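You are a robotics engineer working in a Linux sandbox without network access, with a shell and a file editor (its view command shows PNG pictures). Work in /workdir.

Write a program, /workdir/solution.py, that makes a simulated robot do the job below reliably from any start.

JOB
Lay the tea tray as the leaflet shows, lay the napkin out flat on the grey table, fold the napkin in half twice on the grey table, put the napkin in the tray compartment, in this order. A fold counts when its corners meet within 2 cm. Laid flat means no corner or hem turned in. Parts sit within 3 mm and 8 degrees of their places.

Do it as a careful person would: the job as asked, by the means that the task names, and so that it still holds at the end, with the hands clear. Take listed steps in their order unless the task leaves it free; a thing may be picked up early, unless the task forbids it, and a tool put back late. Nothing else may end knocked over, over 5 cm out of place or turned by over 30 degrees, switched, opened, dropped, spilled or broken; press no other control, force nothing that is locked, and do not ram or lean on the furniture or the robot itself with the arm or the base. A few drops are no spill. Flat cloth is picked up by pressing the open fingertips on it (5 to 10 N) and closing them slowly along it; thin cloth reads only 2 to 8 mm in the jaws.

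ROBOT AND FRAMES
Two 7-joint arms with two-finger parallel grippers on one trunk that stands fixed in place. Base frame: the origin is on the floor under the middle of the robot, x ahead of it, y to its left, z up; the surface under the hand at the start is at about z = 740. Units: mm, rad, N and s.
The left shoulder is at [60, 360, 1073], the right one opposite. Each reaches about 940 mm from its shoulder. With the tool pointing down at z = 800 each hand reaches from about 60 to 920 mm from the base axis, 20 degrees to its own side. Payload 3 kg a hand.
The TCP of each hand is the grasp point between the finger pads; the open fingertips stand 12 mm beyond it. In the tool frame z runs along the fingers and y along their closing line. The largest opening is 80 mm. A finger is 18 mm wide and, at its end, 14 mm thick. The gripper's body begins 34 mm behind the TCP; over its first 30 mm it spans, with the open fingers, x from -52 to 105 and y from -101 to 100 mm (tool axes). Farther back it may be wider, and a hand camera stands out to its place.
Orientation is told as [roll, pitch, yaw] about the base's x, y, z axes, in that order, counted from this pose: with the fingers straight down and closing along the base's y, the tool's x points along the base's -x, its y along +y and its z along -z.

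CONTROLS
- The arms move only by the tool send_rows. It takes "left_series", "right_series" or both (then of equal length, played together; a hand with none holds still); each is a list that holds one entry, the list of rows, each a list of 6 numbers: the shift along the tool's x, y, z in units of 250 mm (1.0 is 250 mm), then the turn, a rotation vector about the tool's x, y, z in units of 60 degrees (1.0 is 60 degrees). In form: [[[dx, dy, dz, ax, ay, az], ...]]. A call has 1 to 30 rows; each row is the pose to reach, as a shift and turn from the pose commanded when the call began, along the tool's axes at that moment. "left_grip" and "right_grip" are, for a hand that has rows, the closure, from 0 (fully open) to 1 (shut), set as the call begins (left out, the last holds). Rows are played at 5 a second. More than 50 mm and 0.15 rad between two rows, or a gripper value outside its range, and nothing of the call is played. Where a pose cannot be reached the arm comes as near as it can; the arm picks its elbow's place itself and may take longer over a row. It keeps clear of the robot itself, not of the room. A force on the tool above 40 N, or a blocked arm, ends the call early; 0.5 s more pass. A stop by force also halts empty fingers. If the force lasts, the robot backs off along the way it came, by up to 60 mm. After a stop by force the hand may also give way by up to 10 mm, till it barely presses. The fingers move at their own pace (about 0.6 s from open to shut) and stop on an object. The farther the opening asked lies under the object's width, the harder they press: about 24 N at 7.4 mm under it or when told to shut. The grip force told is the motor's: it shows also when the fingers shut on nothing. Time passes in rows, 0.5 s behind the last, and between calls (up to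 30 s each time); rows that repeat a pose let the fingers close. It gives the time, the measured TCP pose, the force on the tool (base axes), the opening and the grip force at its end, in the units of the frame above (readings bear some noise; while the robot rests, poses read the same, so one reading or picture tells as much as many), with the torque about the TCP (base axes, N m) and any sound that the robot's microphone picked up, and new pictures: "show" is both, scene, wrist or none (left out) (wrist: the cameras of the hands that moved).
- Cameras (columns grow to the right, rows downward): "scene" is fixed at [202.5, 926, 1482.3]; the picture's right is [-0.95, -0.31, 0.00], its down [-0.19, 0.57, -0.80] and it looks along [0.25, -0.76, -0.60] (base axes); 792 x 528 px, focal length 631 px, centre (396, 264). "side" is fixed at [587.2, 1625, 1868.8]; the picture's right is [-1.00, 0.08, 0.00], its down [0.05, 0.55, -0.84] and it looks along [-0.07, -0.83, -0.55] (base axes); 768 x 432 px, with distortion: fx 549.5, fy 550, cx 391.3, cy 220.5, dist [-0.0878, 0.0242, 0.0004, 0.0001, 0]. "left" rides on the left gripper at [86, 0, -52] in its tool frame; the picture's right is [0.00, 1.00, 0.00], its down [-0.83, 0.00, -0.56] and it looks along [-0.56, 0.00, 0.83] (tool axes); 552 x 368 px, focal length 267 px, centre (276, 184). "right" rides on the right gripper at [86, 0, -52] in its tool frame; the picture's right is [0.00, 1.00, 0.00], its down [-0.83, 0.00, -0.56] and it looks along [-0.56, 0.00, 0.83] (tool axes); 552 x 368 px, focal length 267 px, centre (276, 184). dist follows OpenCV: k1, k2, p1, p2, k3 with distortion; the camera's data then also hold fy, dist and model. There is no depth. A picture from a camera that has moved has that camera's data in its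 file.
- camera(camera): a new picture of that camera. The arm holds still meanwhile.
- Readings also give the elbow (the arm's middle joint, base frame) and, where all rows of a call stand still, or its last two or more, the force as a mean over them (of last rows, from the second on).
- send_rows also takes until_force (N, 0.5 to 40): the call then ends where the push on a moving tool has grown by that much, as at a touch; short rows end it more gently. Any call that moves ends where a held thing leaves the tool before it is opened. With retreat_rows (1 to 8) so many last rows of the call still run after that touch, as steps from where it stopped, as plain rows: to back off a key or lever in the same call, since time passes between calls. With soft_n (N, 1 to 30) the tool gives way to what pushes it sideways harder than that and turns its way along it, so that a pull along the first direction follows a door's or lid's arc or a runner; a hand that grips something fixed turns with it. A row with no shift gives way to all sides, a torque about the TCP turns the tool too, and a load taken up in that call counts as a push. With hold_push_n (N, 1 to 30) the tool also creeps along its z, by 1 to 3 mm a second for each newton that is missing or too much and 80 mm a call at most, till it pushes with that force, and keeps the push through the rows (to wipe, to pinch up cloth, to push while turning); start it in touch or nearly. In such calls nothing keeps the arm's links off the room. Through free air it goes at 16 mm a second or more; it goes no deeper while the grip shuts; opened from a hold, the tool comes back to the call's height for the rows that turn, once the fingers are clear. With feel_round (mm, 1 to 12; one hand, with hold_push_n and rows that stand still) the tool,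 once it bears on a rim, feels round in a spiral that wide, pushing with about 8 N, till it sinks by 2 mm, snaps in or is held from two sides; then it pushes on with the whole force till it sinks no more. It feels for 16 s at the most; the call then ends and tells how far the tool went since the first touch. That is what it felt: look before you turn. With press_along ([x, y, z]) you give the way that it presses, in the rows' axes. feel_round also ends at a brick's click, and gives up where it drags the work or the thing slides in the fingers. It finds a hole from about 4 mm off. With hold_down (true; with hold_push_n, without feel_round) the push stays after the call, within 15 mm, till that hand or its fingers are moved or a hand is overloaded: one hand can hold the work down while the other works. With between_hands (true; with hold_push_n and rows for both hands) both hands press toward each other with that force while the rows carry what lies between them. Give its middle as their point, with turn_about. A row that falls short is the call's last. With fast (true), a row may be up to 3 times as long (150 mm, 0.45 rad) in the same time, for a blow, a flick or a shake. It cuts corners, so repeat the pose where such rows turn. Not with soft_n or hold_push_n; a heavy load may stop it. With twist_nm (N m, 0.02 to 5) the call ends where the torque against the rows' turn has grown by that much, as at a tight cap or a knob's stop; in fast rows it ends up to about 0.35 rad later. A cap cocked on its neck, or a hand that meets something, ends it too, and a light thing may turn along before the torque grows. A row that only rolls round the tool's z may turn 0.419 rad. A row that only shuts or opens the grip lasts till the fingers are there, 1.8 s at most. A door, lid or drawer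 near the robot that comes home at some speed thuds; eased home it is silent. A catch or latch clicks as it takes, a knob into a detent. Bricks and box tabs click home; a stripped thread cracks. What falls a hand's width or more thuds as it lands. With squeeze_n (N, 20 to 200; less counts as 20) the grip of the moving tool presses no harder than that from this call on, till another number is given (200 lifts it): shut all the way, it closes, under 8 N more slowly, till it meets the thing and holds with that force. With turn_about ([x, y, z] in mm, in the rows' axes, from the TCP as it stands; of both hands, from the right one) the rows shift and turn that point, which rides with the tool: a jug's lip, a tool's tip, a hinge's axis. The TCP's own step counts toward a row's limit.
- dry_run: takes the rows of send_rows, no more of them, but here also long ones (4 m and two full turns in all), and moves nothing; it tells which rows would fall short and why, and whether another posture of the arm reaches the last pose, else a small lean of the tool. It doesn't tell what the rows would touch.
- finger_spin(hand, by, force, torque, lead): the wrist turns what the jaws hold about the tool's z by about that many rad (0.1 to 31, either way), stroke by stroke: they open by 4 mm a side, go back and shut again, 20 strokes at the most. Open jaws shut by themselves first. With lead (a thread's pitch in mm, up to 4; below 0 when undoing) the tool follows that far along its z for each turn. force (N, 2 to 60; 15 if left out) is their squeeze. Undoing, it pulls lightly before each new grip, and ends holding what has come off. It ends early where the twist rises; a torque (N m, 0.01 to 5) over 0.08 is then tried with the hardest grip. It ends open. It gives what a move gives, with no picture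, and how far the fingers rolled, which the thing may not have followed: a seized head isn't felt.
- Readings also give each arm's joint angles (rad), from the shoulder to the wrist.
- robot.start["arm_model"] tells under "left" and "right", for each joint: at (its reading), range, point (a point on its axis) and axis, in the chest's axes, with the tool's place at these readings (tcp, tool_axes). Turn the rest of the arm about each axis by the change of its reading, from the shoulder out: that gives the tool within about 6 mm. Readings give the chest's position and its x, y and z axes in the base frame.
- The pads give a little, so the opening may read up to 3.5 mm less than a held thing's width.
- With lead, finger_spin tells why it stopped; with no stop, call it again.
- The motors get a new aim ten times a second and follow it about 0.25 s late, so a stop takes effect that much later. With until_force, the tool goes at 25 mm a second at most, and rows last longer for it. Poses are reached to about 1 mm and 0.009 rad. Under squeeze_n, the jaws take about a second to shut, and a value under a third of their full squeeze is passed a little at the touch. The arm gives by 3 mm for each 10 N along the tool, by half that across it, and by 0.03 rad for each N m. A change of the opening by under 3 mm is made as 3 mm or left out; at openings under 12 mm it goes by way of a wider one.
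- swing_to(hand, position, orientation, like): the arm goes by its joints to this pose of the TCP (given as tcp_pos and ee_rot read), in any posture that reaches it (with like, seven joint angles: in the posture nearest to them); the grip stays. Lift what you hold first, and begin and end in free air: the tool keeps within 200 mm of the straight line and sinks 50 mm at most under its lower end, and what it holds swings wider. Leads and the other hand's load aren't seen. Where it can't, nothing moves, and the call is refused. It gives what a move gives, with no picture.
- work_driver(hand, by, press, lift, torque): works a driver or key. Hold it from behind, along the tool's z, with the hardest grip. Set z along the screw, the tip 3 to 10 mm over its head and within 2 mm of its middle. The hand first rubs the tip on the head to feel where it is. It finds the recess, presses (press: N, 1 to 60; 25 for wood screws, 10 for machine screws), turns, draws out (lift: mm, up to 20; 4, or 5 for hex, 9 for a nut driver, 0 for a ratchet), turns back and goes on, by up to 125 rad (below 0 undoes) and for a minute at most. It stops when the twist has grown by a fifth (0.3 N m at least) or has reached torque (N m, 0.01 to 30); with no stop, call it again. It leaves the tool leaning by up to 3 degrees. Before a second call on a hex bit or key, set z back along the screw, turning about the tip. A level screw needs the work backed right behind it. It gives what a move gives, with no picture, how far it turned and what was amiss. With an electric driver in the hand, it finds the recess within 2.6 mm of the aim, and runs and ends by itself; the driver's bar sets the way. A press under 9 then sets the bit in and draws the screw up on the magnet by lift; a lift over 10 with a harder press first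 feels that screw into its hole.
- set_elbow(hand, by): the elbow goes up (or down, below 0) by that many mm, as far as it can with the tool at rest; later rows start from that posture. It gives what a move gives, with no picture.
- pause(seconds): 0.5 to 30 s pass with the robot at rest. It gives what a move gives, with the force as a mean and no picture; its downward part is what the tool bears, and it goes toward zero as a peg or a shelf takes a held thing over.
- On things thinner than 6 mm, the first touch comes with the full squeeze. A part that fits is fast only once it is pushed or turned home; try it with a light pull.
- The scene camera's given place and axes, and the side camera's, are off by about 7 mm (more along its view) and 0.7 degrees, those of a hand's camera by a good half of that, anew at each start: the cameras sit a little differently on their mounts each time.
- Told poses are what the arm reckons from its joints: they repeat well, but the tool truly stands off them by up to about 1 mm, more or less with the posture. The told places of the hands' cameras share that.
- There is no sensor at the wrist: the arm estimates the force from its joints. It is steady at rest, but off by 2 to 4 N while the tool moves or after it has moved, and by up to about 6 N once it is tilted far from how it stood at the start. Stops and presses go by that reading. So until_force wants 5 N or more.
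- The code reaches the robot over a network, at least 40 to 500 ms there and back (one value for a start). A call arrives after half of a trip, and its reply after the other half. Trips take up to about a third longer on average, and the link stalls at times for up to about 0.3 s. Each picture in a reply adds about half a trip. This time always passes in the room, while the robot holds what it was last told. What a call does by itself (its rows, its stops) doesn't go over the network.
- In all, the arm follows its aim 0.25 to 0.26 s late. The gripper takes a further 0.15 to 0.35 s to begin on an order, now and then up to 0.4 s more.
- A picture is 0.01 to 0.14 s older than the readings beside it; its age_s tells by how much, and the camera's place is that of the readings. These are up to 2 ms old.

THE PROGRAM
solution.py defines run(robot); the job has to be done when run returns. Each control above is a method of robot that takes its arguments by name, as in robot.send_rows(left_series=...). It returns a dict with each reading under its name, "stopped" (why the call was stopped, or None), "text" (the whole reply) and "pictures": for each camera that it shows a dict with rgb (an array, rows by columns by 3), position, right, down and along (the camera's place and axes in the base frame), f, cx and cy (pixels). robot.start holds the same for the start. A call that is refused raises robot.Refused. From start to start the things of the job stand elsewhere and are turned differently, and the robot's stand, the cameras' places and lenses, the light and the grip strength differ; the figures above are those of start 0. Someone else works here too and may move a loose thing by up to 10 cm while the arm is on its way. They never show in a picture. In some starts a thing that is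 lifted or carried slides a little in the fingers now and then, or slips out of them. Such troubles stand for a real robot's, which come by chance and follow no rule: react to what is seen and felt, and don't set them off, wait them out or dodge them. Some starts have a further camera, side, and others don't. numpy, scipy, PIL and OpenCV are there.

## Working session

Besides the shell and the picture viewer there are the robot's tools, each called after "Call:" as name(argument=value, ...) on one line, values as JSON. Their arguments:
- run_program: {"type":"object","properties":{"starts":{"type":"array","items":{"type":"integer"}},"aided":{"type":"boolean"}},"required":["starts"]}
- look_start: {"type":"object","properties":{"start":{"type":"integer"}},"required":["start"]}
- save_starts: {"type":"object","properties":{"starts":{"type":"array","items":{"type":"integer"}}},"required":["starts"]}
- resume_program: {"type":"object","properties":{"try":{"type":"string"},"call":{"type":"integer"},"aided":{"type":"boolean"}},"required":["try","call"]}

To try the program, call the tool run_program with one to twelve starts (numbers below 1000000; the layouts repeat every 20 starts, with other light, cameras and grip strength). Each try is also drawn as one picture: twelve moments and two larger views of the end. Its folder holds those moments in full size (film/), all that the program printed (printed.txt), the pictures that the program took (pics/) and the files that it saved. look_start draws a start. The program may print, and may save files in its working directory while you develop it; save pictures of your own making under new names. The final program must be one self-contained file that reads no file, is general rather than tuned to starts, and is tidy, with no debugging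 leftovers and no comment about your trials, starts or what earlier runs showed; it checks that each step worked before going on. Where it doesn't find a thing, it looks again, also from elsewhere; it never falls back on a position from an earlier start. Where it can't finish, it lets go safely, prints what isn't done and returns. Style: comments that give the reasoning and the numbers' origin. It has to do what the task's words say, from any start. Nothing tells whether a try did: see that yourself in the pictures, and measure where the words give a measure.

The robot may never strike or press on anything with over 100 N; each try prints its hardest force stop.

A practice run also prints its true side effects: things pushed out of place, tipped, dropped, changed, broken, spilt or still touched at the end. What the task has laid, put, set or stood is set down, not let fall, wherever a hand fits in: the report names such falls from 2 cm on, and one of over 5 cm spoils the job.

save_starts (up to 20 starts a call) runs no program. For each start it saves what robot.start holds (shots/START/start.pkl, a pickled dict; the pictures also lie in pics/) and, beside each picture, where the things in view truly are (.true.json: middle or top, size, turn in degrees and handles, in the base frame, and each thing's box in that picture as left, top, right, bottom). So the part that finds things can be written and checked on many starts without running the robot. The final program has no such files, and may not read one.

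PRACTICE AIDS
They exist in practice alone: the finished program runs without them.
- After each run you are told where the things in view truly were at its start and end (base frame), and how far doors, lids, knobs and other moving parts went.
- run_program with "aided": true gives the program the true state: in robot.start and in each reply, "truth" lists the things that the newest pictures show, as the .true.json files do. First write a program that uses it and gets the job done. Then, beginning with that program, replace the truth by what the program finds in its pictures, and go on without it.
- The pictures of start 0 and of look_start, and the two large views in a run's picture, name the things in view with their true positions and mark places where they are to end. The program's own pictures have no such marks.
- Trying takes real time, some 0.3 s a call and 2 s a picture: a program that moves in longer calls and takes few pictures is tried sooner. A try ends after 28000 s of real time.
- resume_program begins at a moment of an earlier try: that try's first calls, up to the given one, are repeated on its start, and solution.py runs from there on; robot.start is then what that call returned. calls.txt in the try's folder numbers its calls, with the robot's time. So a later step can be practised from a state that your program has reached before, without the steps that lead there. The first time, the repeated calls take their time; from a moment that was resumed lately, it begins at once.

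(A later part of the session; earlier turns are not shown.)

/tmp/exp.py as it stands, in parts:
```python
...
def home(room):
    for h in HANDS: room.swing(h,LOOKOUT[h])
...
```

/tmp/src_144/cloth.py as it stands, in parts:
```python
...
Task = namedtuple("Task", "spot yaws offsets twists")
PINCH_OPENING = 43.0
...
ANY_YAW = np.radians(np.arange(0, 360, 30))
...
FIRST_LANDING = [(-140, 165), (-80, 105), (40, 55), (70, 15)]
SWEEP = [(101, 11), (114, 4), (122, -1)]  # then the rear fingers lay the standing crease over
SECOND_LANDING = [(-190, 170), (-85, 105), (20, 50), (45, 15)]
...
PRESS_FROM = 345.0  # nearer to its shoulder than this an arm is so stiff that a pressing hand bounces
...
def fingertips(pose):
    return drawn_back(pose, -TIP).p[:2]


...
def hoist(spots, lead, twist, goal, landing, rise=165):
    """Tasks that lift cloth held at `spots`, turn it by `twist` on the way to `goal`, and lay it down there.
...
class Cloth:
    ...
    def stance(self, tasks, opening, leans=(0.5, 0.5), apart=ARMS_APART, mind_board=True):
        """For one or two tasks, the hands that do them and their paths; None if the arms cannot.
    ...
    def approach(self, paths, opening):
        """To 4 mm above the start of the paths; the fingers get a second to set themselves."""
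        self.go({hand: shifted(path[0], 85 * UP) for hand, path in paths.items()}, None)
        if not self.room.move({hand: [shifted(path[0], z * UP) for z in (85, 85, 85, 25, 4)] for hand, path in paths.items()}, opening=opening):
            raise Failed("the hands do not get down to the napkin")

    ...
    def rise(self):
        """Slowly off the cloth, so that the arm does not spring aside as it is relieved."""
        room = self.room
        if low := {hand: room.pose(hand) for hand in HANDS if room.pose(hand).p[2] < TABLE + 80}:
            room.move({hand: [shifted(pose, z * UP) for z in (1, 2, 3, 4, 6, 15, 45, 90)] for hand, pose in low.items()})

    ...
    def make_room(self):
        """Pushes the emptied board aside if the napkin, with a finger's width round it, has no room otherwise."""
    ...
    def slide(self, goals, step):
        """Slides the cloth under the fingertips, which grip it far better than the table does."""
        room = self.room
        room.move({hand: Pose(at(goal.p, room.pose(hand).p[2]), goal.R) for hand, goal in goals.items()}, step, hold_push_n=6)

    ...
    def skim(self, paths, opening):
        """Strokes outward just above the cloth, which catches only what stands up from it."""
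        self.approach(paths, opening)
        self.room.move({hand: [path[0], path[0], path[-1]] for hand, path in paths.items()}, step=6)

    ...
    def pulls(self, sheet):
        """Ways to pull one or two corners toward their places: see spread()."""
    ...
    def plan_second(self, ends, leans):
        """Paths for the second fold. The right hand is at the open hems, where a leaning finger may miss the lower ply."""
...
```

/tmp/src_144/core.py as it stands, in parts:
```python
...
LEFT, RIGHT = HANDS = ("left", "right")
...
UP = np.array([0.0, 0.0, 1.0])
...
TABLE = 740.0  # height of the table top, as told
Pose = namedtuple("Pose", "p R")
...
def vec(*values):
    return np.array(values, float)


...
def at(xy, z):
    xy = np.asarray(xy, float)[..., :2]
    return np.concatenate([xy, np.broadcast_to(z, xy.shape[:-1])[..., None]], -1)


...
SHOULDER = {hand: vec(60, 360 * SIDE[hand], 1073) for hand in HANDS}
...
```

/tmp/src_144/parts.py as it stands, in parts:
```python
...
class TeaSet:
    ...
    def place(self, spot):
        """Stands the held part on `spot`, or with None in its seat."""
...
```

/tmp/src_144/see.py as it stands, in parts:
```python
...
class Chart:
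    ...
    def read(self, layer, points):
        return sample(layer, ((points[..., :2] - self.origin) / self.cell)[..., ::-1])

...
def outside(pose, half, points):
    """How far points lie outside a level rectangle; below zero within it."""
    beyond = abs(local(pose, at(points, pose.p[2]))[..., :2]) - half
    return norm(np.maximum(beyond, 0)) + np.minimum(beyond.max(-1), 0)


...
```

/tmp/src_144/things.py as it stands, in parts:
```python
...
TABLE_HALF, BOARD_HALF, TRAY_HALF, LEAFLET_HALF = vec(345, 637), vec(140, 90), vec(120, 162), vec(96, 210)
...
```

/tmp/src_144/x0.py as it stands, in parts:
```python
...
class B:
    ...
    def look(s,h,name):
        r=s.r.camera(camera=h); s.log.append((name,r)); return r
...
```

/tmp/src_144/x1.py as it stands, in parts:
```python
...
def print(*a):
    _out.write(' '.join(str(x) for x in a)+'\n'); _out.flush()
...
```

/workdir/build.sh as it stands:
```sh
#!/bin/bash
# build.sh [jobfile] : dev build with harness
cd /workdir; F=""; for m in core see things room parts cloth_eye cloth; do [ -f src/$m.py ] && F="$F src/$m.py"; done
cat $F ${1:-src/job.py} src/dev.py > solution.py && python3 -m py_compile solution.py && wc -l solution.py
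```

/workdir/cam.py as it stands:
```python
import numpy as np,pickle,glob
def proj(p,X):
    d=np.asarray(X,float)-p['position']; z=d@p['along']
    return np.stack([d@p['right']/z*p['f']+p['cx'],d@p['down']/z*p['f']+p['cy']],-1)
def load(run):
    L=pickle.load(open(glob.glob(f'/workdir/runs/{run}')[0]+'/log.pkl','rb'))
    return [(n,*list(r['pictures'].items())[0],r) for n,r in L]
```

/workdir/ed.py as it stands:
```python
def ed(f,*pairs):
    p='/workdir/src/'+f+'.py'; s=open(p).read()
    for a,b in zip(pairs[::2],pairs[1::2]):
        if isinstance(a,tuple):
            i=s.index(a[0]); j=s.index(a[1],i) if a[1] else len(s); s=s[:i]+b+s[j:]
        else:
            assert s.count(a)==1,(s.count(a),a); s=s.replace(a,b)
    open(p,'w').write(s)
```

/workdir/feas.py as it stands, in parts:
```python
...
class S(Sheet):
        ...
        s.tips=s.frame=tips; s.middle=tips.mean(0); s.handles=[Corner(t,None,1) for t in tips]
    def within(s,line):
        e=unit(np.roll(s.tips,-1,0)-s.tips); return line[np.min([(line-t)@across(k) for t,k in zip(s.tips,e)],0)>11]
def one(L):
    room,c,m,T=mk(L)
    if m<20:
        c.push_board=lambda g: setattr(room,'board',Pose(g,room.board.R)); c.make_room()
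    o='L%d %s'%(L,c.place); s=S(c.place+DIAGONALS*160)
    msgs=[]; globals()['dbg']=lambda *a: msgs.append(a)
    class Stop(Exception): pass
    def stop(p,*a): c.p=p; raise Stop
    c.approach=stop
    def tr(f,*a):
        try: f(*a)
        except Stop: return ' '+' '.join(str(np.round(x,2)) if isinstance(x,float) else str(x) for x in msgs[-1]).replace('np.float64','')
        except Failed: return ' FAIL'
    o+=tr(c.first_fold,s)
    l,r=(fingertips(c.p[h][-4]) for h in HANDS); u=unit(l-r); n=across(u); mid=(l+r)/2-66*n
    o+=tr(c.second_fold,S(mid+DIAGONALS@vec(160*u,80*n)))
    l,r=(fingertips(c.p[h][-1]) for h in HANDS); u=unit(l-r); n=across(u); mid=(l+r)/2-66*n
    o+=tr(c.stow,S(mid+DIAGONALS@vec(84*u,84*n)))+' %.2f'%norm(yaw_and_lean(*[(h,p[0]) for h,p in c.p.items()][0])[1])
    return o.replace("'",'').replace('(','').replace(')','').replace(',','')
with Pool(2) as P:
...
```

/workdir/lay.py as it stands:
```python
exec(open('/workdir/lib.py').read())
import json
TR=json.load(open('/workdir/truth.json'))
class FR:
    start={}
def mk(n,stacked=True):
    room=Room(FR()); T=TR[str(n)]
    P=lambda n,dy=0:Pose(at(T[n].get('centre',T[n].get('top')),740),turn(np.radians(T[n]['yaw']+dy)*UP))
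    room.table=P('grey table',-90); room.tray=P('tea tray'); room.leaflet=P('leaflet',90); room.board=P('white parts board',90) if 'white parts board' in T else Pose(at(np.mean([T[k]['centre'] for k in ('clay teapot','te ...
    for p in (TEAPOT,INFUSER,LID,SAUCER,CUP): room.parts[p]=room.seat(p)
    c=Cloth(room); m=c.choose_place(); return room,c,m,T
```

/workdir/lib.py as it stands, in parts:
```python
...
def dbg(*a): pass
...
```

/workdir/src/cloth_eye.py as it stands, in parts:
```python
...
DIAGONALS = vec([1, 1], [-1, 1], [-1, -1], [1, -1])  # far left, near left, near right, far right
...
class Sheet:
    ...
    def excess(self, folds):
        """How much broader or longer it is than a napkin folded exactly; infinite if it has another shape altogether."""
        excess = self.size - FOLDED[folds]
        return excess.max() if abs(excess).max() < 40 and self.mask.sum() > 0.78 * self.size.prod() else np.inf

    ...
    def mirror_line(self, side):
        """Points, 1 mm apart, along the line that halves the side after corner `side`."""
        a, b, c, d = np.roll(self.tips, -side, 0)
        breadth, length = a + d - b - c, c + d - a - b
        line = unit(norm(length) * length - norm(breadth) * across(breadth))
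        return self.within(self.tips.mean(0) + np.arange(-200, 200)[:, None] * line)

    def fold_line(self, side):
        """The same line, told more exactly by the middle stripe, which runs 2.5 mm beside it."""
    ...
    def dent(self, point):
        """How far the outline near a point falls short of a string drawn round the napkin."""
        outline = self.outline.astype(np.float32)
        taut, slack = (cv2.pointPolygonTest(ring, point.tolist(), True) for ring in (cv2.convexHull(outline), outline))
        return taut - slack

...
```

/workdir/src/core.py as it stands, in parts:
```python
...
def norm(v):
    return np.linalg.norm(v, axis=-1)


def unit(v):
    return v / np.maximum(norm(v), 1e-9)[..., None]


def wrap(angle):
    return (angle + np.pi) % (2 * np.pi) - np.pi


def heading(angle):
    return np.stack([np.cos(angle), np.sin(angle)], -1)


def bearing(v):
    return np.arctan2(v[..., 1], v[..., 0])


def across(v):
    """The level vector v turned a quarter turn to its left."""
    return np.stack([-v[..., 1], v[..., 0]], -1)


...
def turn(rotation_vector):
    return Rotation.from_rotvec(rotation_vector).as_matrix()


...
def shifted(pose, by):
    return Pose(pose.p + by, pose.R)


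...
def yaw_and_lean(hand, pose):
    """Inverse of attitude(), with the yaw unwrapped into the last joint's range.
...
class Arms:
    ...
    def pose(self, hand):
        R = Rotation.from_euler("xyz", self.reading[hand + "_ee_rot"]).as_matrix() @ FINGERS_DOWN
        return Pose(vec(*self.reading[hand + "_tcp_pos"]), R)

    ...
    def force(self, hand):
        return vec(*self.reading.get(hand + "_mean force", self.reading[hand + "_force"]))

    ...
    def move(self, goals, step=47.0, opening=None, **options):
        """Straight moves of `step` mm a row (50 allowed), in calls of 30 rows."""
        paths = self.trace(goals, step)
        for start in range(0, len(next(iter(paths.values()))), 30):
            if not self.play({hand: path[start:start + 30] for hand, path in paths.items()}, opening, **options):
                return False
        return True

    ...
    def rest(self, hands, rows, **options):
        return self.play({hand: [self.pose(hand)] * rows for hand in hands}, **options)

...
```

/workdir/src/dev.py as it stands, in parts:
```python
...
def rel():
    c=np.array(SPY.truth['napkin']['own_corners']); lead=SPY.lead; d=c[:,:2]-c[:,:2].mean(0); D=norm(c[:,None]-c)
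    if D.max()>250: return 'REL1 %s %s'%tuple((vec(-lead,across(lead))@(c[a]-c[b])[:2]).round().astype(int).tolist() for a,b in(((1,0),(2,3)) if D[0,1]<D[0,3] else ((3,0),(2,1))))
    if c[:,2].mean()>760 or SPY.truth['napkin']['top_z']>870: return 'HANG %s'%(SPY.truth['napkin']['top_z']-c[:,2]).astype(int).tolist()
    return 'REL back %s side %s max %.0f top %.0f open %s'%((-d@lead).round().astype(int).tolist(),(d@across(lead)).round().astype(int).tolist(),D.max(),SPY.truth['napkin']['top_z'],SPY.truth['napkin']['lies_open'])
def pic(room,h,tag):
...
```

```bash
cd /workdir && python3 /tmp/st2.py | tail -9; python3 - <<'E'
import cv2
im=cv2.imread('/workdir/v/a.jpg'); t=lambda k:im[k//5*304:k//5*304+304,k%5*304:k%5*304+304]
import numpy as np
cv2.imwrite('/workdir/v/a.jpg',np.hstack([t(k) for k in (9,10,11,13)]))
E
```

```text
60 2 [ 2  3  4  5  6  7  8  9 10] true [9.4, 5.8] [524.  61.]
61 2 [-2 -2 -2 -2 -2 -2 -2 -2 -2] true [3.4, 0.8] [555.  11.]
62 2 [-3 -3 -3 -3 -3 -2 -2 -2 -2] true [6.6, 6.2] [555.  -5.]
64 2 [-4 -4 -3 -3 -3 -3 -3 -3 -4] true [-1.1, -1.6] [538.  17.]
65 2 [-3 -2 -2 -2 -2 -2 -2 -3 -3] true [1.2, -2.6] [511.  15.]
66 2 [-5 -6 -5 -5 -4 -5 -5 -5 -4] true [0.1, 14.8] [491.  25.]
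67 2 [-3 -3 -3 -3 -3 -3 -2 -2 -2] true [1.7, -1.0] [483. 138.]
68 2 [-4 -4 -4 -3 -3 -3 -2 -2 -2] true [3.7, -0.8] [517. -62.]
69 2 [-3 -3 -2 -2 -2 -2 -2 -2 -2] true [3.6, -1.7] [565. 121.]
```

View /workdir/v/a.jpg

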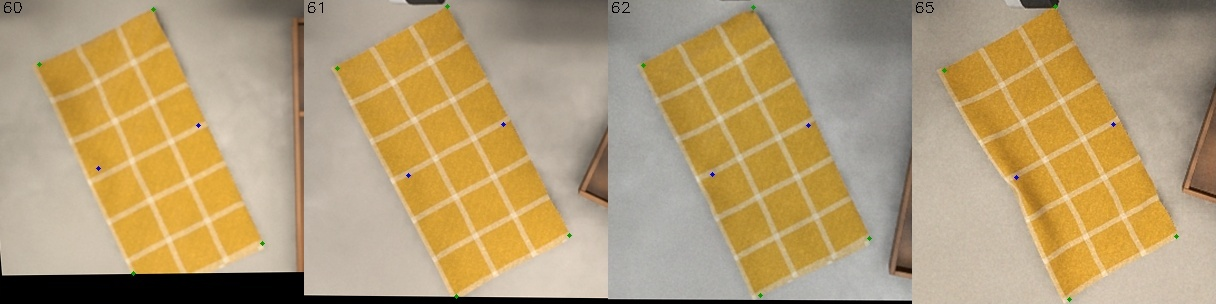

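```bash
cd /workdir; for s in 60 61 62 64 65 68 69; do echo "$s: $(grep -E 'REL back' runs/144_start$s/out.txt | sed -E 's/PIC ([a-z]+) w [0-9.]+/\1/; s/ open.*//; s/REL back//; s/ side//; s/ top.*//' | tr -d ',' | tr '\n' '|')"; done; for r in 145 146; do grep -hE 'PIC|^REL|40|Failed' runs/${r}_*/out.txt | grep -v '^  #' | sed -E 's/PIC //; s/ w [0-9.]+//; s/ open [0-9.]+//; s/REL back//; s/ side//; s/np.float64//g' | grep -v '^SEE\|^NAP' | tr -d ',()' | cut -c1-100; done
```

```text
60: down  [4 1 4 -9] [8 -10 -8 11] max 24| [4 1 4 -9] [8 -10 -9 11] max 24| [2 0 4 -6] [14 0 -1 -13] max 28|
61: down  [2 4 4 -9] [-3 -3 3 3] max 15| [2 4 3 -9] [-3 -3 2 3] max 15| [-1 5 2 -5] [-1 -2 4 -1] max 10|
62: down  [14 11 -10 -15] [-5 -11 6 10] max 35| [14 12 -11 -15] [-5 -11 6 10] max 36|
64: down  [2 6 6 -14] [-4 -7 5 6] max 24| [2 6 6 -14] [-4 -7 5 6] max 24| [4 12 16 -32] [-3 -1 5 0] max 49|
65: down  [-14 17 20 -23] [0 -9 3 6] max 43| [-14 17 20 -23] [0 -9 3 6] max 43|shut  [-8 1 13 -6] [-3 0 3 0] max 39| [10 25 31 -66] [2 13 30 -44] max 122|
68: down  [12 1 2 -15] [-7 -3 5 4] max 30| [12 1 2 -15] [-7 -3 5 4] max 30| [10 0 3 -13] [-6 -3 1 8] max 26|
69: down  [9 0 3 -12] [-8 0 7 2] max 24| [10 1 3 -13] [-8 -1 6 2] max 25| [3 -5 -4 6] [2 6 14 -21] max 36|
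start  [6 2 3 -11] [-4 -4 5 4] max 20 top 776
hangroll depth [156. 144. 137. 144.] ahead [ -8. -22. -29.  -6.] [ 4.  2. 14.  9.]
touchroll depth [128. 128. 128. 128.] ahead [-46. -47. -44. -30.] [-0. -2. 12.  4.]
halfroll HANG [146 146 146 146]
False downroll HANG [137 137 137 137]
hangplain depth [160. 150. 143. 144.] ahead [  5.  -5. -13.   7.] [-0.  1. 13.  7.]
touchplain depth [108. 107. 107. 108.] ahead [-78. -73. -73. -52.] [-1.  0. 14.  8.]
halfplain  [9 2 1 -12] [-5 -5 7 2] max 23 top 811
True downplain  [9 2 0 -11] [-4 -4 5 2] max 21 top 776
hanghigh depth [159. 150. 144. 144.] ahead [ 9. -1. -8. 12.] [ 5.  5. 17. 10.]
touchhigh depth [138. 138. 138. 138.] ahead [-16. -17. -19.  10.] [ 5.  3. 15. 10.]
halfhigh  [6 4 1 -12] [-5 -4 7 1] max 19 top 870
True downhigh  [6 3 1 -11] [-4 -4 5 2] max 18 top 776
hangantiroll depth [157. 147. 141. 141.] ahead [ -6. -13. -18.   2.] [ 4.  5. 18. 11.]
touchantiroll depth [108. 107. 107. 108.] ahead [-66. -62. -60. -39.] [ 3.  6. 19. 12.]
halfantiroll  [9 4 2 -15] [-6 -3 8 2] max 25 top 811
True downantiroll  [8 4 2 -13] [-5 -3 6 3] max 22 top 776
downreverse  [10 0 -9 0] [3 4 -7 0] max 21 top 776
gap depth [159. 150. 143. 144.] ahead [ 9.  3.  3. 14.] [ 7.  9. 19. 13.]
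downedge  [10 -1 -9 -1] [5 3 -8 1] max 23 top 777
 [7 2 2 -12] [-4 -4 4 4] max 21 top 760
left right [[-0.28 0.02] [0.5 -0.03]] 163.2
f [6.62 5.26]
push155  [7 2 2 -12] [-4 -4 4 4] max 21 top 760  [0.3 0.6]
off  [7 2 2 -12] [-4 -4 4 4] max 21 top 760
push147  [6 2 1 -9] [-5 -4 4 4] max 18 top 760  [0.8 -0.7]
off  [6 2 2 -11] [-4 -4 4 4] max 19 top 760
push138  [4 0 0 -4] [-4 -4 4 5] max 13 top 759  [-0.1 0.1]
off  [7 2 2 -10] [-4 -4 5 4] max 19 top 760
push125  [3 -1 -2 -1] [-5 -3 5 4] max 10 top 761  [0.4 -1.3]
off  [6 2 2 -11] [-5 -4 4 4] max 19 top 760
 [6 2 2 -11] [-5 -4 4 4] max 19 top 760
left right [[0.01 0.13] [-0.01 -0.13]] 163.9
f [5.23 7.78]
push158  [6 2 2 -11] [-5 -4 4 4] max 19 top 760  [0.1 -0.6]
off  [6 2 2 -11] [-5 -4 4 4] max 19 top 760
push150  [7 2 2 -10] [-3 -3 -2 7] max 19 top 761  [0.6 0.0]
off  [7 2 2 -10] [-4 -4 3 6] max 20 top 760
push138  [6 1 3 -9] [-4 -3 -1 8] max 19 top 767  [1.0 0.8]
off  [6 1 2 -9] [-4 -3 3 5] max 18 top 760
 [6 1 2 -9] [-4 -3 3 5] max 18 top 760
shut HANG [11 7 5 25]
lift HANG [7 3 1 30]
hang HANG [8 4 2 32]
 [0 1 5 -5] [-1 -2 -1 5] max 12 top 768
```

```bash
cd /workdir && ls runs/123_start4 runs/144_start60 | tr '\n' ' '; echo; for r in 122 123; do echo $r $(for d in runs/${r}_start*; do grep -m1 '^REL1' $d/out.txt | cut -c5- | tr -d ','; done); done; grep -h "^SWEEP\|^FIRST_LANDING" /tmp/src_*/cloth.py | cut -c1-90; grep -A1 -h "^SEE" runs/144_start6[1489]/out.txt | grep NAP | awk '{print $13,$14}' | awk '$1>0.4 && $1<0.56' | tr '\n' ';'
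```

```text
runs/123_start4: calls.txt film film.png log.pkl out.txt pics printed.txt solution.py  runs/144_start60: calls.txt film film.png log.pkl out.txt pics printed.txt solution.py 
122 [5 -2] [5 -4] [2 -2] [4 0] [3 -5] [8 1]
123 [1 -3] [4 -1] [23 49] [9 0] [2 -2] [11 -4] [0 -9] [4 -3] [4 -4] [10 4] [-1 0] [2 -1] [6 -6] [-9 -15] [5 -4] [5 -7]
SWEEP = {1: 36, 2: 53}
SWEEP, TAKE = {1: 52, 2: 40}, (50, 11)
FIRST_LANDING = [(-140, 165), (-80, 105), (40, 55), (70, 15)]
SWEEP = [(101, 11), (114, 4), (122, -1)]  # then the rear fingers lay the standing crease 
```

```bash
cd /workdir && cat > /tmp/ed2.py <<'E'
from ed import ed
ed('cloth_eye',
'''    def dent(self, point):
        """How far the outline near a point falls short of a string drawn round the napkin."""
        outline = self.outline.astype(np.float32)
        taut, slack = (cv2.pointPolygonTest(ring, point.tolist(), True) for ring in (cv2.convexHull(outline), outline))
        return taut - slack

''','')
ed('cloth',
'SECOND_LANDING = [(-190, 170), (-85, 105), (20, 50), (45, 15)]','SECOND_LANDING = [(-190, 170), (-170, 135), (-20, 110), (80, 50), (105, 15)]',
'STOWING = [(-115, 295), (-92, 175), (-30, 110), (39, 55), (64, 32), (60, 14), (54, 8)]','STOWING = [(-115, 295), (-92, 175), (-46, 110), (23, 55), (48, 32), (44, 14), (38, 8)]',
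"BITE = 48  # so far in from the folded napkin's tip, both of the open fingers stand on cloth","BITE = 64  # so far in from the folded napkin's tip, both of the open fingers stand on all four plies",
'''    def slide(self, goals, step):''','''    def slide(self, paths, step):''',
'''        room.move({hand: Pose(at(goal.p, room.pose(hand).p[2]), goal.R) for hand, goal in goals.items()}, step, hold_push_n=6)''',
'''        room.move({hand: [Pose(at(pose.p, room.pose(hand).p[2]), pose.R) for pose in path] for hand, path in paths.items()},
                  step, hold_push_n=6)''',
'''        self.slide({hand: path[-1] for hand, path in paths.items()}, 12)
''','''        self.slide({hand: path[1:] for hand, path in paths.items()}, 12)
''',
'self.slide({hand: shifted(path[-1], vec(40, 0, 0)) for hand in paths}, 6)','self.slide({hand: [shifted(path[-1], vec(40, 0, 0))] for hand in paths}, 6)',
'''def facing(way):''','''def quarter_turn(spot, middle, sense):
    """Round `middle`, by way of the table's front: there the napkin's corners have room to swing out."""
    angles = np.linspace(0, sense * np.pi / 2, 7)
    return Task(spot, ANY_YAW, vec(*(swung(spot - middle, angle) - vec(50 * np.sin(2 * abs(angle)), 0, 0) for angle in angles)), angles)


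def facing(way):''',
'''def stroke(spot''','''def swung(arm, angle):
    """How far the end of a level arm moves as the arm turns."""
    return at((np.cos(angle) - 1) * arm + np.sin(angle) * across(arm), 0)


def stroke(spot''',
'''offsets + [(turn(angle * UP) - np.eye(3)) @ at(spot - middle, 0) for angle in turns], turns)
            for spot in spots]''','''offsets + [swung(spot - middle, angle) for angle in turns], turns) for spot in spots]''',
'def remedies(self, sheet, flaws):','def remedies(self, sheet, flaws, stalled):',
'''            hem, _, spot, outward = max(own, key=first)
            if hem <= 7:
                continue
''','''            hem, _, spot, outward = max(own, key=first)
            way = unit(spot - sheet.middle)
            # A hem turned in by a whole pitch looks right, but the corners at its ends do not.
            sure = max(corner.sure for corner, diagonal in zip(sheet.handles, DIAGONALS) if diagonal @ heading(part * np.pi / 4) > 0.5)
            hem = max(hem, (1 - sure) * min(most, 40) * (stalled > 2))
            if hem <= 7 or outside(table, TABLE_HALF, spot) > -8:  # nor is a hem to be judged that hangs over the edge
                continue
''',
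'''            way = unit(spot - sheet.middle)
            yield 8 + hem''','''            yield 8 + hem''',
'grip = vec(spot[0] + 65, 0.3','grip = vec(spot[0] + 65 + np.clip(most, 0, 50), 0.3',
'''facing(vec(1, 0)))], 80
''','''facing(vec(1, 0)))], 80
            elif sheet.spread > 0.78:
                sense = np.sign(way[1])
                for radii in ((160, -160), (130, -160), (160, -130), (130, -130), (95, -130), (130, -95), (0,)):
                    yield min(stalled, 10) * hem / 6, self.drag, "turn", [
                        quarter_turn(sheet.middle + radius * heading(sense * np.pi / 4), sheet.middle, sense) for radius in radii], 60
''',
'''            best, stalled = (sheet.spread, 0) if better else (best, stalled + 1)
            choices = [*self.pulls(sheet), *(self.remedies(sheet, flaws) if sheet.spread > max(0.8 - 0.04 * stalled, 0.6) else [])]
''','''            best, stalled = max(sheet.spread, best), max(stalled + 1 - max(sheet.spread - best, 0) / 0.02, 0)
            choices = [(gain * 0.85 ** min(stalled, 6), *rest) for gain, *rest in self.pulls(sheet)]
            if sheet.spread > max(0.8 - 0.04 * stalled, 0.6):
                choices += self.remedies(sheet, flaws, stalled)
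''',
'line = sheet.within(sheet.mirror_line(2))','line = sheet.mirror_line(2)',
'line = sheet.within(sheet.mirror_line(np.argmax(edges[:, 0] * norm(edges))))','line = sheet.fold_line(np.argmax(edges[:, 0] * norm(edges)))',
'hoist(ends + 1.5 * lead,','hoist(ends + lead,',
'''        room.rest(paths, 3, opening=60)

''','''        room.rest(paths, 3, opening=60)
        self.rise()
        self.knock_up(self.look())

    def knock_up(self, sheet):
        """The inner plies come out longer. One hand backs the spine while the other pushes them home."""
        room, edges = self.room, unit(np.roll(sheet.frame, -1, 0) - sheet.frame)
        way = edges[edges[:, 0].argmin()]
        tail, spine = np.sort(sheet.frame @ way)[[0, -1]]
        if sheet.excess(2) == np.inf:
            return
        for inset in (40, 70):
            lane = across(way) * (np.max(sheet.frame @ across(way)) - inset)
            tasks = [stroke(lane + start * way, (end - start) * way, facing(way))
                     for start, end in ((spine + 19, spine + 9), (tail - 19, spine - SQUEEZED - 9))]
            if paths := self.stance(tasks, 30):
                break
        else:
            dbg("KNOCK nostance")
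            return
        dbg("KNOCK", inset, [round(norm(yaw_and_lean(h, paths[h][0])[1]), 2) for h in paths], spine - tail)
        self.approach(paths, 30)
        room.move({hand: shifted(path[0], -3 * UP) for hand, path in paths.items()}, step=1.5)
        room.rest(paths, 3)
        # The fingers have to graze the table: the arm gives by 0.3 mm for each newton, and reads 4 N at the first touch.
        levels = {hand: room.pose(hand).p[2] + 0.3 * (room.force(hand)[2] - 4) for hand in paths}
        room.move({hand: [Pose(at(path[k].p, levels[hand]), path[k].R) for k in (0, -1, -1, 0)] for hand, path in paths.items()}, step=3)

''',
'''PUSH, FIRM = 8.0''','''SQUEEZED = 138  # the folded napkin's length while its plies are pushed home; it springs back from that
PUSH, FIRM = 8.0''',
'''path[-len(SWEEP):] + path[-1:] for hand, path in paths.items()}, step=5)
''','''path[-len(SWEEP):] + path[-1:] for hand, path in paths.items()}, step=5)
        # Between the hands the crease may still stand, just where the next pinch comes.
        way, middle = heading(bearing(lead) + twist), np.mean([fingertips(path[-1]) for path in paths.values()], 0)
        if paths := self.stance([stroke(middle - 100 * way, 90 * way, facing(way), height=3)], 30):
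            self.rise()
            self.skim(paths, 30)
''')
E
python3 /tmp/ed2.py && ./build.sh && cat lib.py && sed -i 's/^    def within(s,line):/    fold_line=Sheet.mirror_line\n    def within(s,line):/' feas.py && python3 - <<'E'
s=open('/workdir/feas.py').read()
s=s.replace("    o+=tr(c.second_fold,S(mid+DIAGONALS@vec(160*u,80*n)))\n","    o+=tr(c.second_fold,S(mid+DIAGONALS@vec(160*u,80*n)))+' d%d'%norm(fingertips(c.p[LEFT][0])-SHOULDER[LEFT][:2])\n")
s=s.replace("    o+=tr(c.stow,","    o+=' mid%s edge%d'%(mid.round(),-outside(room.table,TABLE_HALF,mid+84*n))+str(tr(c.knock_up,S(mid+DIAGONALS@vec(84*u,84*n))))\n    o+=tr(c.stow,")
s=s.replace("    fold_line=","    excess=lambda s,k:0\n    fold_line=")
s=s.replace("    return o.replace","    o+=' T'+str([next((k for k,r in enumerate(((160, -160), (130, -160), (160, -130), (130, -130), (95, -130), (130, -95), (0,))) if c.stance([quarter_turn(c.place+q*heading(e*np.pi/4),c.place,e) for q in r],60)),None) for e in (1,-1)])\n    return o.replace('FOLD','F').replace('lean','').replace")
open('/workdir/feas.py','w').write(s)
E
time python3 feas.py
```

```text
2197 solution.py
# dev: load the src modules into one namespace
import os,glob,pickle
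def dbg(*a): pass
for _f in ('core','see','things','room','parts','cloth_eye','cloth'):
    if os.path.exists(f'/workdir/src/{_f}.py'): exec(compile(open(f'/workdir/src/{_f}.py').read(),_f+'.py','exec'))
from cam import load
from mont import mont
from truth import truth
np.set_printoptions(suppress=True,precision=2,linewidth=220)
def draw(pic,view,items,scale=2,crop=None):
    im=cv2.resize(pic['rgb'],None,fx=scale,fy=scale,interpolation=cv2.INTER_CUBIC)
    for pose,model in items:
        for e in model(view,pose):
            for u in view.project(apply(pose,e.points)):
                if abs(u).max()<2000: cv2.circle(im,tuple(np.round(((u+.5)*scale-.5)*16).astype(int)),16,(0,255,255),-1,cv2.LINE_AA,4)
    return im
L0 [546. 128.] F 1  [0.5 0.28] -1.1 0 0 55 15 F 2  [0.36 0.0] len 137 d437 mid[487.  75.] edge113 KNOCK 40 [0.28 0.5] 168.0 STOW -0.05 [left] 0.13 T[0 0]
L1 [540. 104.] F 1  [0.5 0.28] -1.1 0 0 20 40 F 2  [0.36 0.0] len 137 d485 mid[481.  58.] edge107 KNOCK 40 [0.28 0.28] 168.0 STOW -0.33 [right] 0.00 T[0 0]
L2 [546.  86.] F 1  [0.13 0.13] -1.1 0 0 20 40 F 2  [0.36 0.0] len 137 d499 mid[487.  33.] edge113 KNOCK 40 [0.28 0.5] 168.0 STOW -0.26 [right] 0.00 T[0 0]
L3 [504. 146.] F 1  [0.0 0.13] -1.1 0 0 20 40 F 2  [0.36 0.0] len 137 d434 mid[445.  95.] edge121 KNOCK 40 [0.13 0.5] 168.0 STOW 0.1 [right] 0.00 T[0 0]
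L4 [528. 116.] F 1  [0.0 0.13] -1.1 0 0 20 40 F 2  [0.36 0.0] len 137 d469 mid[469.  66.] edge145 KNOCK 40 [0.28 0.5] 168.0 STOW 0.44 [right] 0.00 T[0 0]
L5 [498. 116.] F 1  [0.13 0.0] -1.1 0 0 20 40 F 2  [0.36 0.0] len 137 d443 mid[439.  63.] edge115 KNOCK 40 [0.28 0.28] 168.0 STOW -0.38 [right] 0.00 T[0 0]
L6 [486. 122.] F 1  [0.5 0.5] -1.1 0 0 20 40 F 2  [0.36 0.0] len 137 d429 mid[427.  71.] edge53 KNOCK 40 [0.28 0.28] 168.0 STOW 0.0 [right] 0.00 T[3 3]multiprocessing.pool.RemoteTraceback: 
"""
Traceback (most recent call last):
  File "/workdir/feas.py", line 24, in one
    l,r=(fingertips(c.p[h][-4]) for h in HANDS); u=unit(l-r); n=across(u); mid=(l+r)/2-66*n
    ^^^
  File "/workdir/feas.py", line 24, in <genexpr>
    l,r=(fingertips(c.p[h][-4]) for h in HANDS); u=unit(l-r); n=across(u); mid=(l+r)/2-66*n
                    ^^^
AttributeError: 'Cloth' object has no attribute 'p'
"""

The above exception was the direct cause of the following exception:

Traceback (most recent call last):
  File "/workdir/feas.py", line 32, in <module>
    for o in P.imap(one,range(20)): print(o)
             ~~~~~~^^^^^^^^^^^^^^^
AttributeError: 'Cloth' object has no attribute 'p'

real	7m48.328s
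user	11m35.411s
sys	0m22.777s
```

```bash
cd /workdir && cat > /tmp/f7.py <<'E'
exec(open('/workdir/feas.py').read().split('def one')[0])
import time
room,c,m,T=mk(7); c.push_board=lambda g: setattr(room,'board',Pose(g,room.board.R)); c.make_room()
print(c.place,room.leaflet.p,bearing(room.leaflet.R[:,0]),room.tray.p)
for tw in (-1.1,-1.4):
  ends=vec(455,c.place[1]-40)+np.outer((-64,72),heading(np.pi+tw)); lead=across(unit(ends[1]-ends[0])); twist=wrap(bearing(-room.leaflet.R[:,0])-bearing(lead))
  print(tw,norm(ends-SHOULDER[LEFT][:2]))
  for x in (410,440,470,500):
    t=time.time(); print(x,[bool(c.stance(hoist(ends,lead,twist,vec(x,c.place[1]-a,TABLE),SECOND_LANDING),64,(0.5,0))) for a in (50,0)],round(time.time()-t,1))
t=time.time(); print(bool(c.stance([quarter_turn(c.place+q*heading(np.pi/4),c.place,1) for q in (95,-130)],60)),time.time()-t)
E
timeout 100 python3 /tmp/f7.py; grep -n "def clearance" -B12 -A22 src/room.py
```

```text
[450. 236.] [743. 182. 740.] 0.06981317007977318 [ 424. -111.  740.]
-1.1 [478.18 375.84]
410 [False, False] 1.5
440 [False, False] 1.2
470 [False, False] 1.3
500 [False, False] 0.6
-1.4 [465.08 393.91]
410 [False, False] 1.2
440 [False, False] 0.8
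470 [False, False] 0.9
500 [False, False] 0.6
False 1.990675449371338
12-# Between them these two views cover the table's front half. A hand with nothing to do waits here.
13-LOOKOUT = {LEFT: eye_pose(vec(510, 420, TABLE), 440), RIGHT: eye_pose(vec(510, -290, TABLE), 440)}
14-HANDS_APART = 230.0  # two half widths of a hand, and some air
15-
16-
17-def hand_boxes(opening):
18-    """Fingers, palm, camera and wrist as boxes: least and greatest x, half width in y, and z of the front face."""
19-    finger = opening / 2
20-    return vec([-9, 9, finger + 14.5, TIP], [-11, 11, finger + 21, -6], [-11, 11, finger + 27, -14], [-20, 20, 101, -34],
21-               [-32, 32, 102, -42], [-52, 0, 18, -43], [0, 115, 20, -46], [-55, 55, 55, -100])
22-
23-
24:def clearance(pose, opening, points, radii=0.0, enough=50):
25-    """The least distance from the hand to these points or balls, up to `enough`; below zero they are in its way."""
26-    near = norm(points - drawn_back(pose, 130).p) - radii < 180 + enough
27-    x, y, z = local(pose, points[near]).T
28-    x_low, x_high, half, front = hand_boxes(opening).T[..., None]
29-    back = np.where(front > -100, -115, -280)
30-    beyond = np.stack([np.maximum(x_low - x, x - x_high), abs(y) - half, np.maximum(z - front, back - z)], -1)
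31-    distances = norm(np.maximum(beyond, 0)) + np.minimum(beyond.max(-1), 0)
32-    return np.min(distances - np.broadcast_to(radii, near.shape)[near], initial=enough)
33-
34-
35-def hand_corners(pose, opening):
36-    return apply(pose, np.vstack([box((low, high), (-half, half), [z]) for low, high, half, z in hand_boxes(opening)]))
37-
38-
39-def arm_balls(hand, pose):
40-    """Centres and radii of balls that fill the arm from the hand up to the elbow. The forearm bulges inward."""
41-    (wrist, slope), top = wrist_of(hand, pose), drawn_back(pose, WRIST_BACK).p
42-    inward = SIDE[hand] * np.cross(pose.R[:, 2], unit(top - wrist))
43-    upward = np.sin(slope) * UP - np.cos(slope) * unit(at(wrist - SHOULDER[hand], 0))
44-    balls = [(drawn_back(pose, back).p, 52) for back in (110, 155, 200, 245)]
45-    balls += [(wrist + up * upward + aside * inward, radius) for up, aside, radius in
46-              ((0, 0, 56), (0, 75, 52), (70, 85, 42), (140, 80, 40), (210, 40, 58), (290, 0, 62), (393, 0, 100))]
```

```bash
cd /workdir && cat > /tmp/ed3.py <<'E'
from ed import ed
ed('cloth',
'SECOND_LANDING = [(-190, 170), (-170, 135), (-20, 110), (80, 50), (105, 15)]',
'''# Four plies land more evenly if they are trailed for longer, but that needs more room.
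SECOND_LANDINGS = [(-190, 170), (-170, 135), (-20, 110), (80, 50), (105, 15)], [(-190, 170), (-85, 105), (20, 50), (45, 15)]''',
'for lean, aside, back in itertools.product(leans, (50, 0), (20, 50)):','for lean, landing, aside, back in itertools.product(leans, SECOND_LANDINGS, (50, 0), (20, 50)):',
'goal, SECOND_LANDING)','goal, landing)',
'(-1.1, -0.9), (20, 55)','(-1.1, -1.4, -0.9), (20, 55)',
'''            paths = self.stance(hoist(line[[a, -1 - b]], lead, twist, at(goal, TABLE), FIRST_LANDING + SWEEP), PINCH_OPENING)
            # It lands with the ends of the next fold 64 mm behind the goal and 72 ahead of it, give or take 15.
            if paths and self.plan_second(goal + np.outer((-79, 57), heading(bearing(lead) + twist)), [0]):
                break
''','''            # It lands with the ends of the next fold 64 mm behind the goal and 72 ahead of it, give or take 15.
            way = heading(bearing(lead) + twist)
            if norm(goal + 72 * way - SHOULDER[LEFT][:2]) < PRESS_FROM + 45:  # a firm push bounces sooner
                continue
            paths = self.stance(hoist(line[[a, -1 - b]], lead, twist, at(goal, TABLE), FIRST_LANDING + SWEEP), PINCH_OPENING)
            if paths and self.plan_second(goal + np.outer((-79, 57), way), [0]):
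                break
''',
'''        way, middle = heading(bearing(lead) + twist), np.mean(''','''        middle = np.mean(''')
E
python3 /tmp/ed3.py; cat > /tmp/f7.py <<'E'
s=open('/workdir/feas.py').read().split('with Pool')[0]
s=''.join(l for l in s.splitlines(True) if "o+=' T'" not in l); exec(s)
import time,sys
for L in map(int,sys.argv[1:]):
    t=time.time(); print(one(L),int(time.time()-t),flush=True)
E
(timeout 150 python3 /tmp/f7.py 7 8 9 10 11 12 & timeout 150 python3 /tmp/f7.py 19 18 17 16 15 14 13; wait) | sed 's/len 137//'
```

```text
L19 [528. 164.] F 1  [0.5 0.28] -1.1 0 0 20 40 F 2  [0.36 0.0]  d448 mid[469. 114.] edge95 KNOCK 40 [0.28 0.28] 168.0 STOW -0.31 [right] 0.00 11
L18 [540.  80.] F 1  [0.0 0.13] -1.1 0 0 20 40 F 2  [0.36 0.0]  d497 mid[481.  26.] edge107 KNOCK 40 [0.28 0.5] 168.0 STOW -0.4 [right] 0.00 6
L17 [462.   8.] F 1  [0.0 0.0] -1.1 0 0 20 15 F 2  [0.28 0.0]  d471 mid[403.  -3.] edge79 KNOCK 40 [0.28 0.28] 168.0 STOW 0.23 [right] 0.13 12
L16 [480.  38.] F 1  [0.0 0.0] -1.1 0 0 20 40 F 2  [0.36 0.0]  d472 mid[421.  -0.] edge47 KNOCK 40 [0.28 0.28] 168.0 STOW 0.12 [right] 0.13 7
L15 [564. 176.] F 1  [0.5 0.13] -1.1 0 0 20 40 F 2  [0.36 0.0]  d478 mid[505. 129.] edge131 KNOCK 40 [0.5 0.28] 168.0 STOW 0.54 [right] 0.00 11
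L14 [540. 134.] F 1  [0.0 0.13] -1.1 0 0 20 40 F 2  [0.36 0.0]  d471 mid[481.  84.] edge157 KNOCK 40 [0.28 0.5] 168.0 STOW 0.7 [right] 0.13 7
L13 [480. -46.] F 1  [0.0 0.13] -1.1 0 0 20 40 F 2  [0.36 0.0]  d529 mid[421.   2.] edge97 KNOCK 40 [0.28 0.28] 168.0 STOW 0.14 [right] 0.00 6
Traceback (most recent call last):
  File "/tmp/f7.py", line 5, in <module>
    t=time.time(); print(one(L),int(time.time()-t),flush=True)
                         ~~~^^^
  File "<string>", line 24, in one
  File "<string>", line 24, in <genexpr>
AttributeError: 'Cloth' object has no attribute 'p'
```

```bash
cd /workdir && cat > /tmp/f8.py <<'E'
exec(open('/workdir/feas.py').read().split('def one')[0])
room,c,m,T=mk(7); c.push_board=lambda g: setattr(room,'board',Pose(g,room.board.R)); c.make_room()
line=S(c.place+DIAGONALS*160).mirror_line(2); lead=across(line[1]-line[0])
for tw in (-1.1,-1.25,-1.4):
  for aside in (40,60,80):
    goal=vec(455,c.place[1]-aside); way=heading(np.pi+tw)
    print(tw,aside,round(norm(goal+72*way-SHOULDER[LEFT][:2])),[(a,b) for a,b in ((0,0),(35,0),(0,35),(35,35)) if c.stance(hoist(line[[a,-1-b]],lead,tw,at(goal,TABLE),FIRST_LANDING+SWEEP),43)],bool(c.plan_second(goal+np.outer((-79,57),way),[0])),flush=True)
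E
(timeout 70 python3 /tmp/f7.py 8 9 10 11 12 & timeout 70 python3 /tmp/f8.py; wait) | sed 's/len 137//'; grep "^FOLD\|^PLACE" runs/144_start67/out.txt | head -4
```

```text
-1.1 40 376 [(0, 0), (35, 0), (0, 35), (35, 35)] True
L8 [504.  32.] F 1  [0.13 0.13] -1.1 0 0 55 40 F 2  [0.36 0.0]  d472 mid[445.   3.] edge121 KNOCK 40 [0.28 0.28] 168.0 STOW 0.02 [right] 0.00 20
-1.1 60 382 [(0, 0), (35, 0), (0, 35), (35, 35)] False
-1.1 80 388 [(35, 35)] False
L9 [546. 206.] F 1  [0.5 0.28] -1.1 0 0 20 40 F 2  [0.36 0.0]  d451 mid[487. 157.] edge113 KNOCK 40 [0.28 0.28] 168.0 STOW -0.12 [right] 0.00 11
-1.25 40 384 [(0, 0), (35, 0), (0, 35), (35, 35)] False
-1.25 60 390 [(0, 0), (35, 0), (0, 35), (35, 35)] False
L10 [498. 110.] F 1  [0.13 0.0] -1.1 0 0 20 40 F 2  [0.36 0.0]  d446 mid[439.  57.] edge115 KNOCK 40 [0.28 0.28] 168.0 STOW -0.42 [left] 0.13 11
-1.25 80 396 [(0, 0), (35, 0), (0, 35), (35, 35)] False
L11 [552. 188.] F 1  [0.13 0.13] -1.1 0 0 20 40 F 2  [0.36 0.0]  d462 mid[493. 136.] edge119 KNOCK 40 [0.28 0.28] 168.0 STOW 0.44 [right] 0.00 10
-1.4 40 394 [(35, 0)] False
-1.4 60 399 [(35, 0)] False
L12 [534. 260.] F 1  [0.5 0.28] -1.1 0 0 55 40 F 2  [0.36 0.0]  d392 mid[475. 207.] edge101 KNOCK 40 [0.28 0.28] 168.0 STOW 0.54 [left] 0.13 13
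PLACE [450. 236.] 26.3
PLACE [ 468. -112.] -7.47
PLACE [450. 236.] 25.9
FOLD 1 lean [np.float64(0.28), np.float64(0.13)] -1.1 0 0 20 40
```

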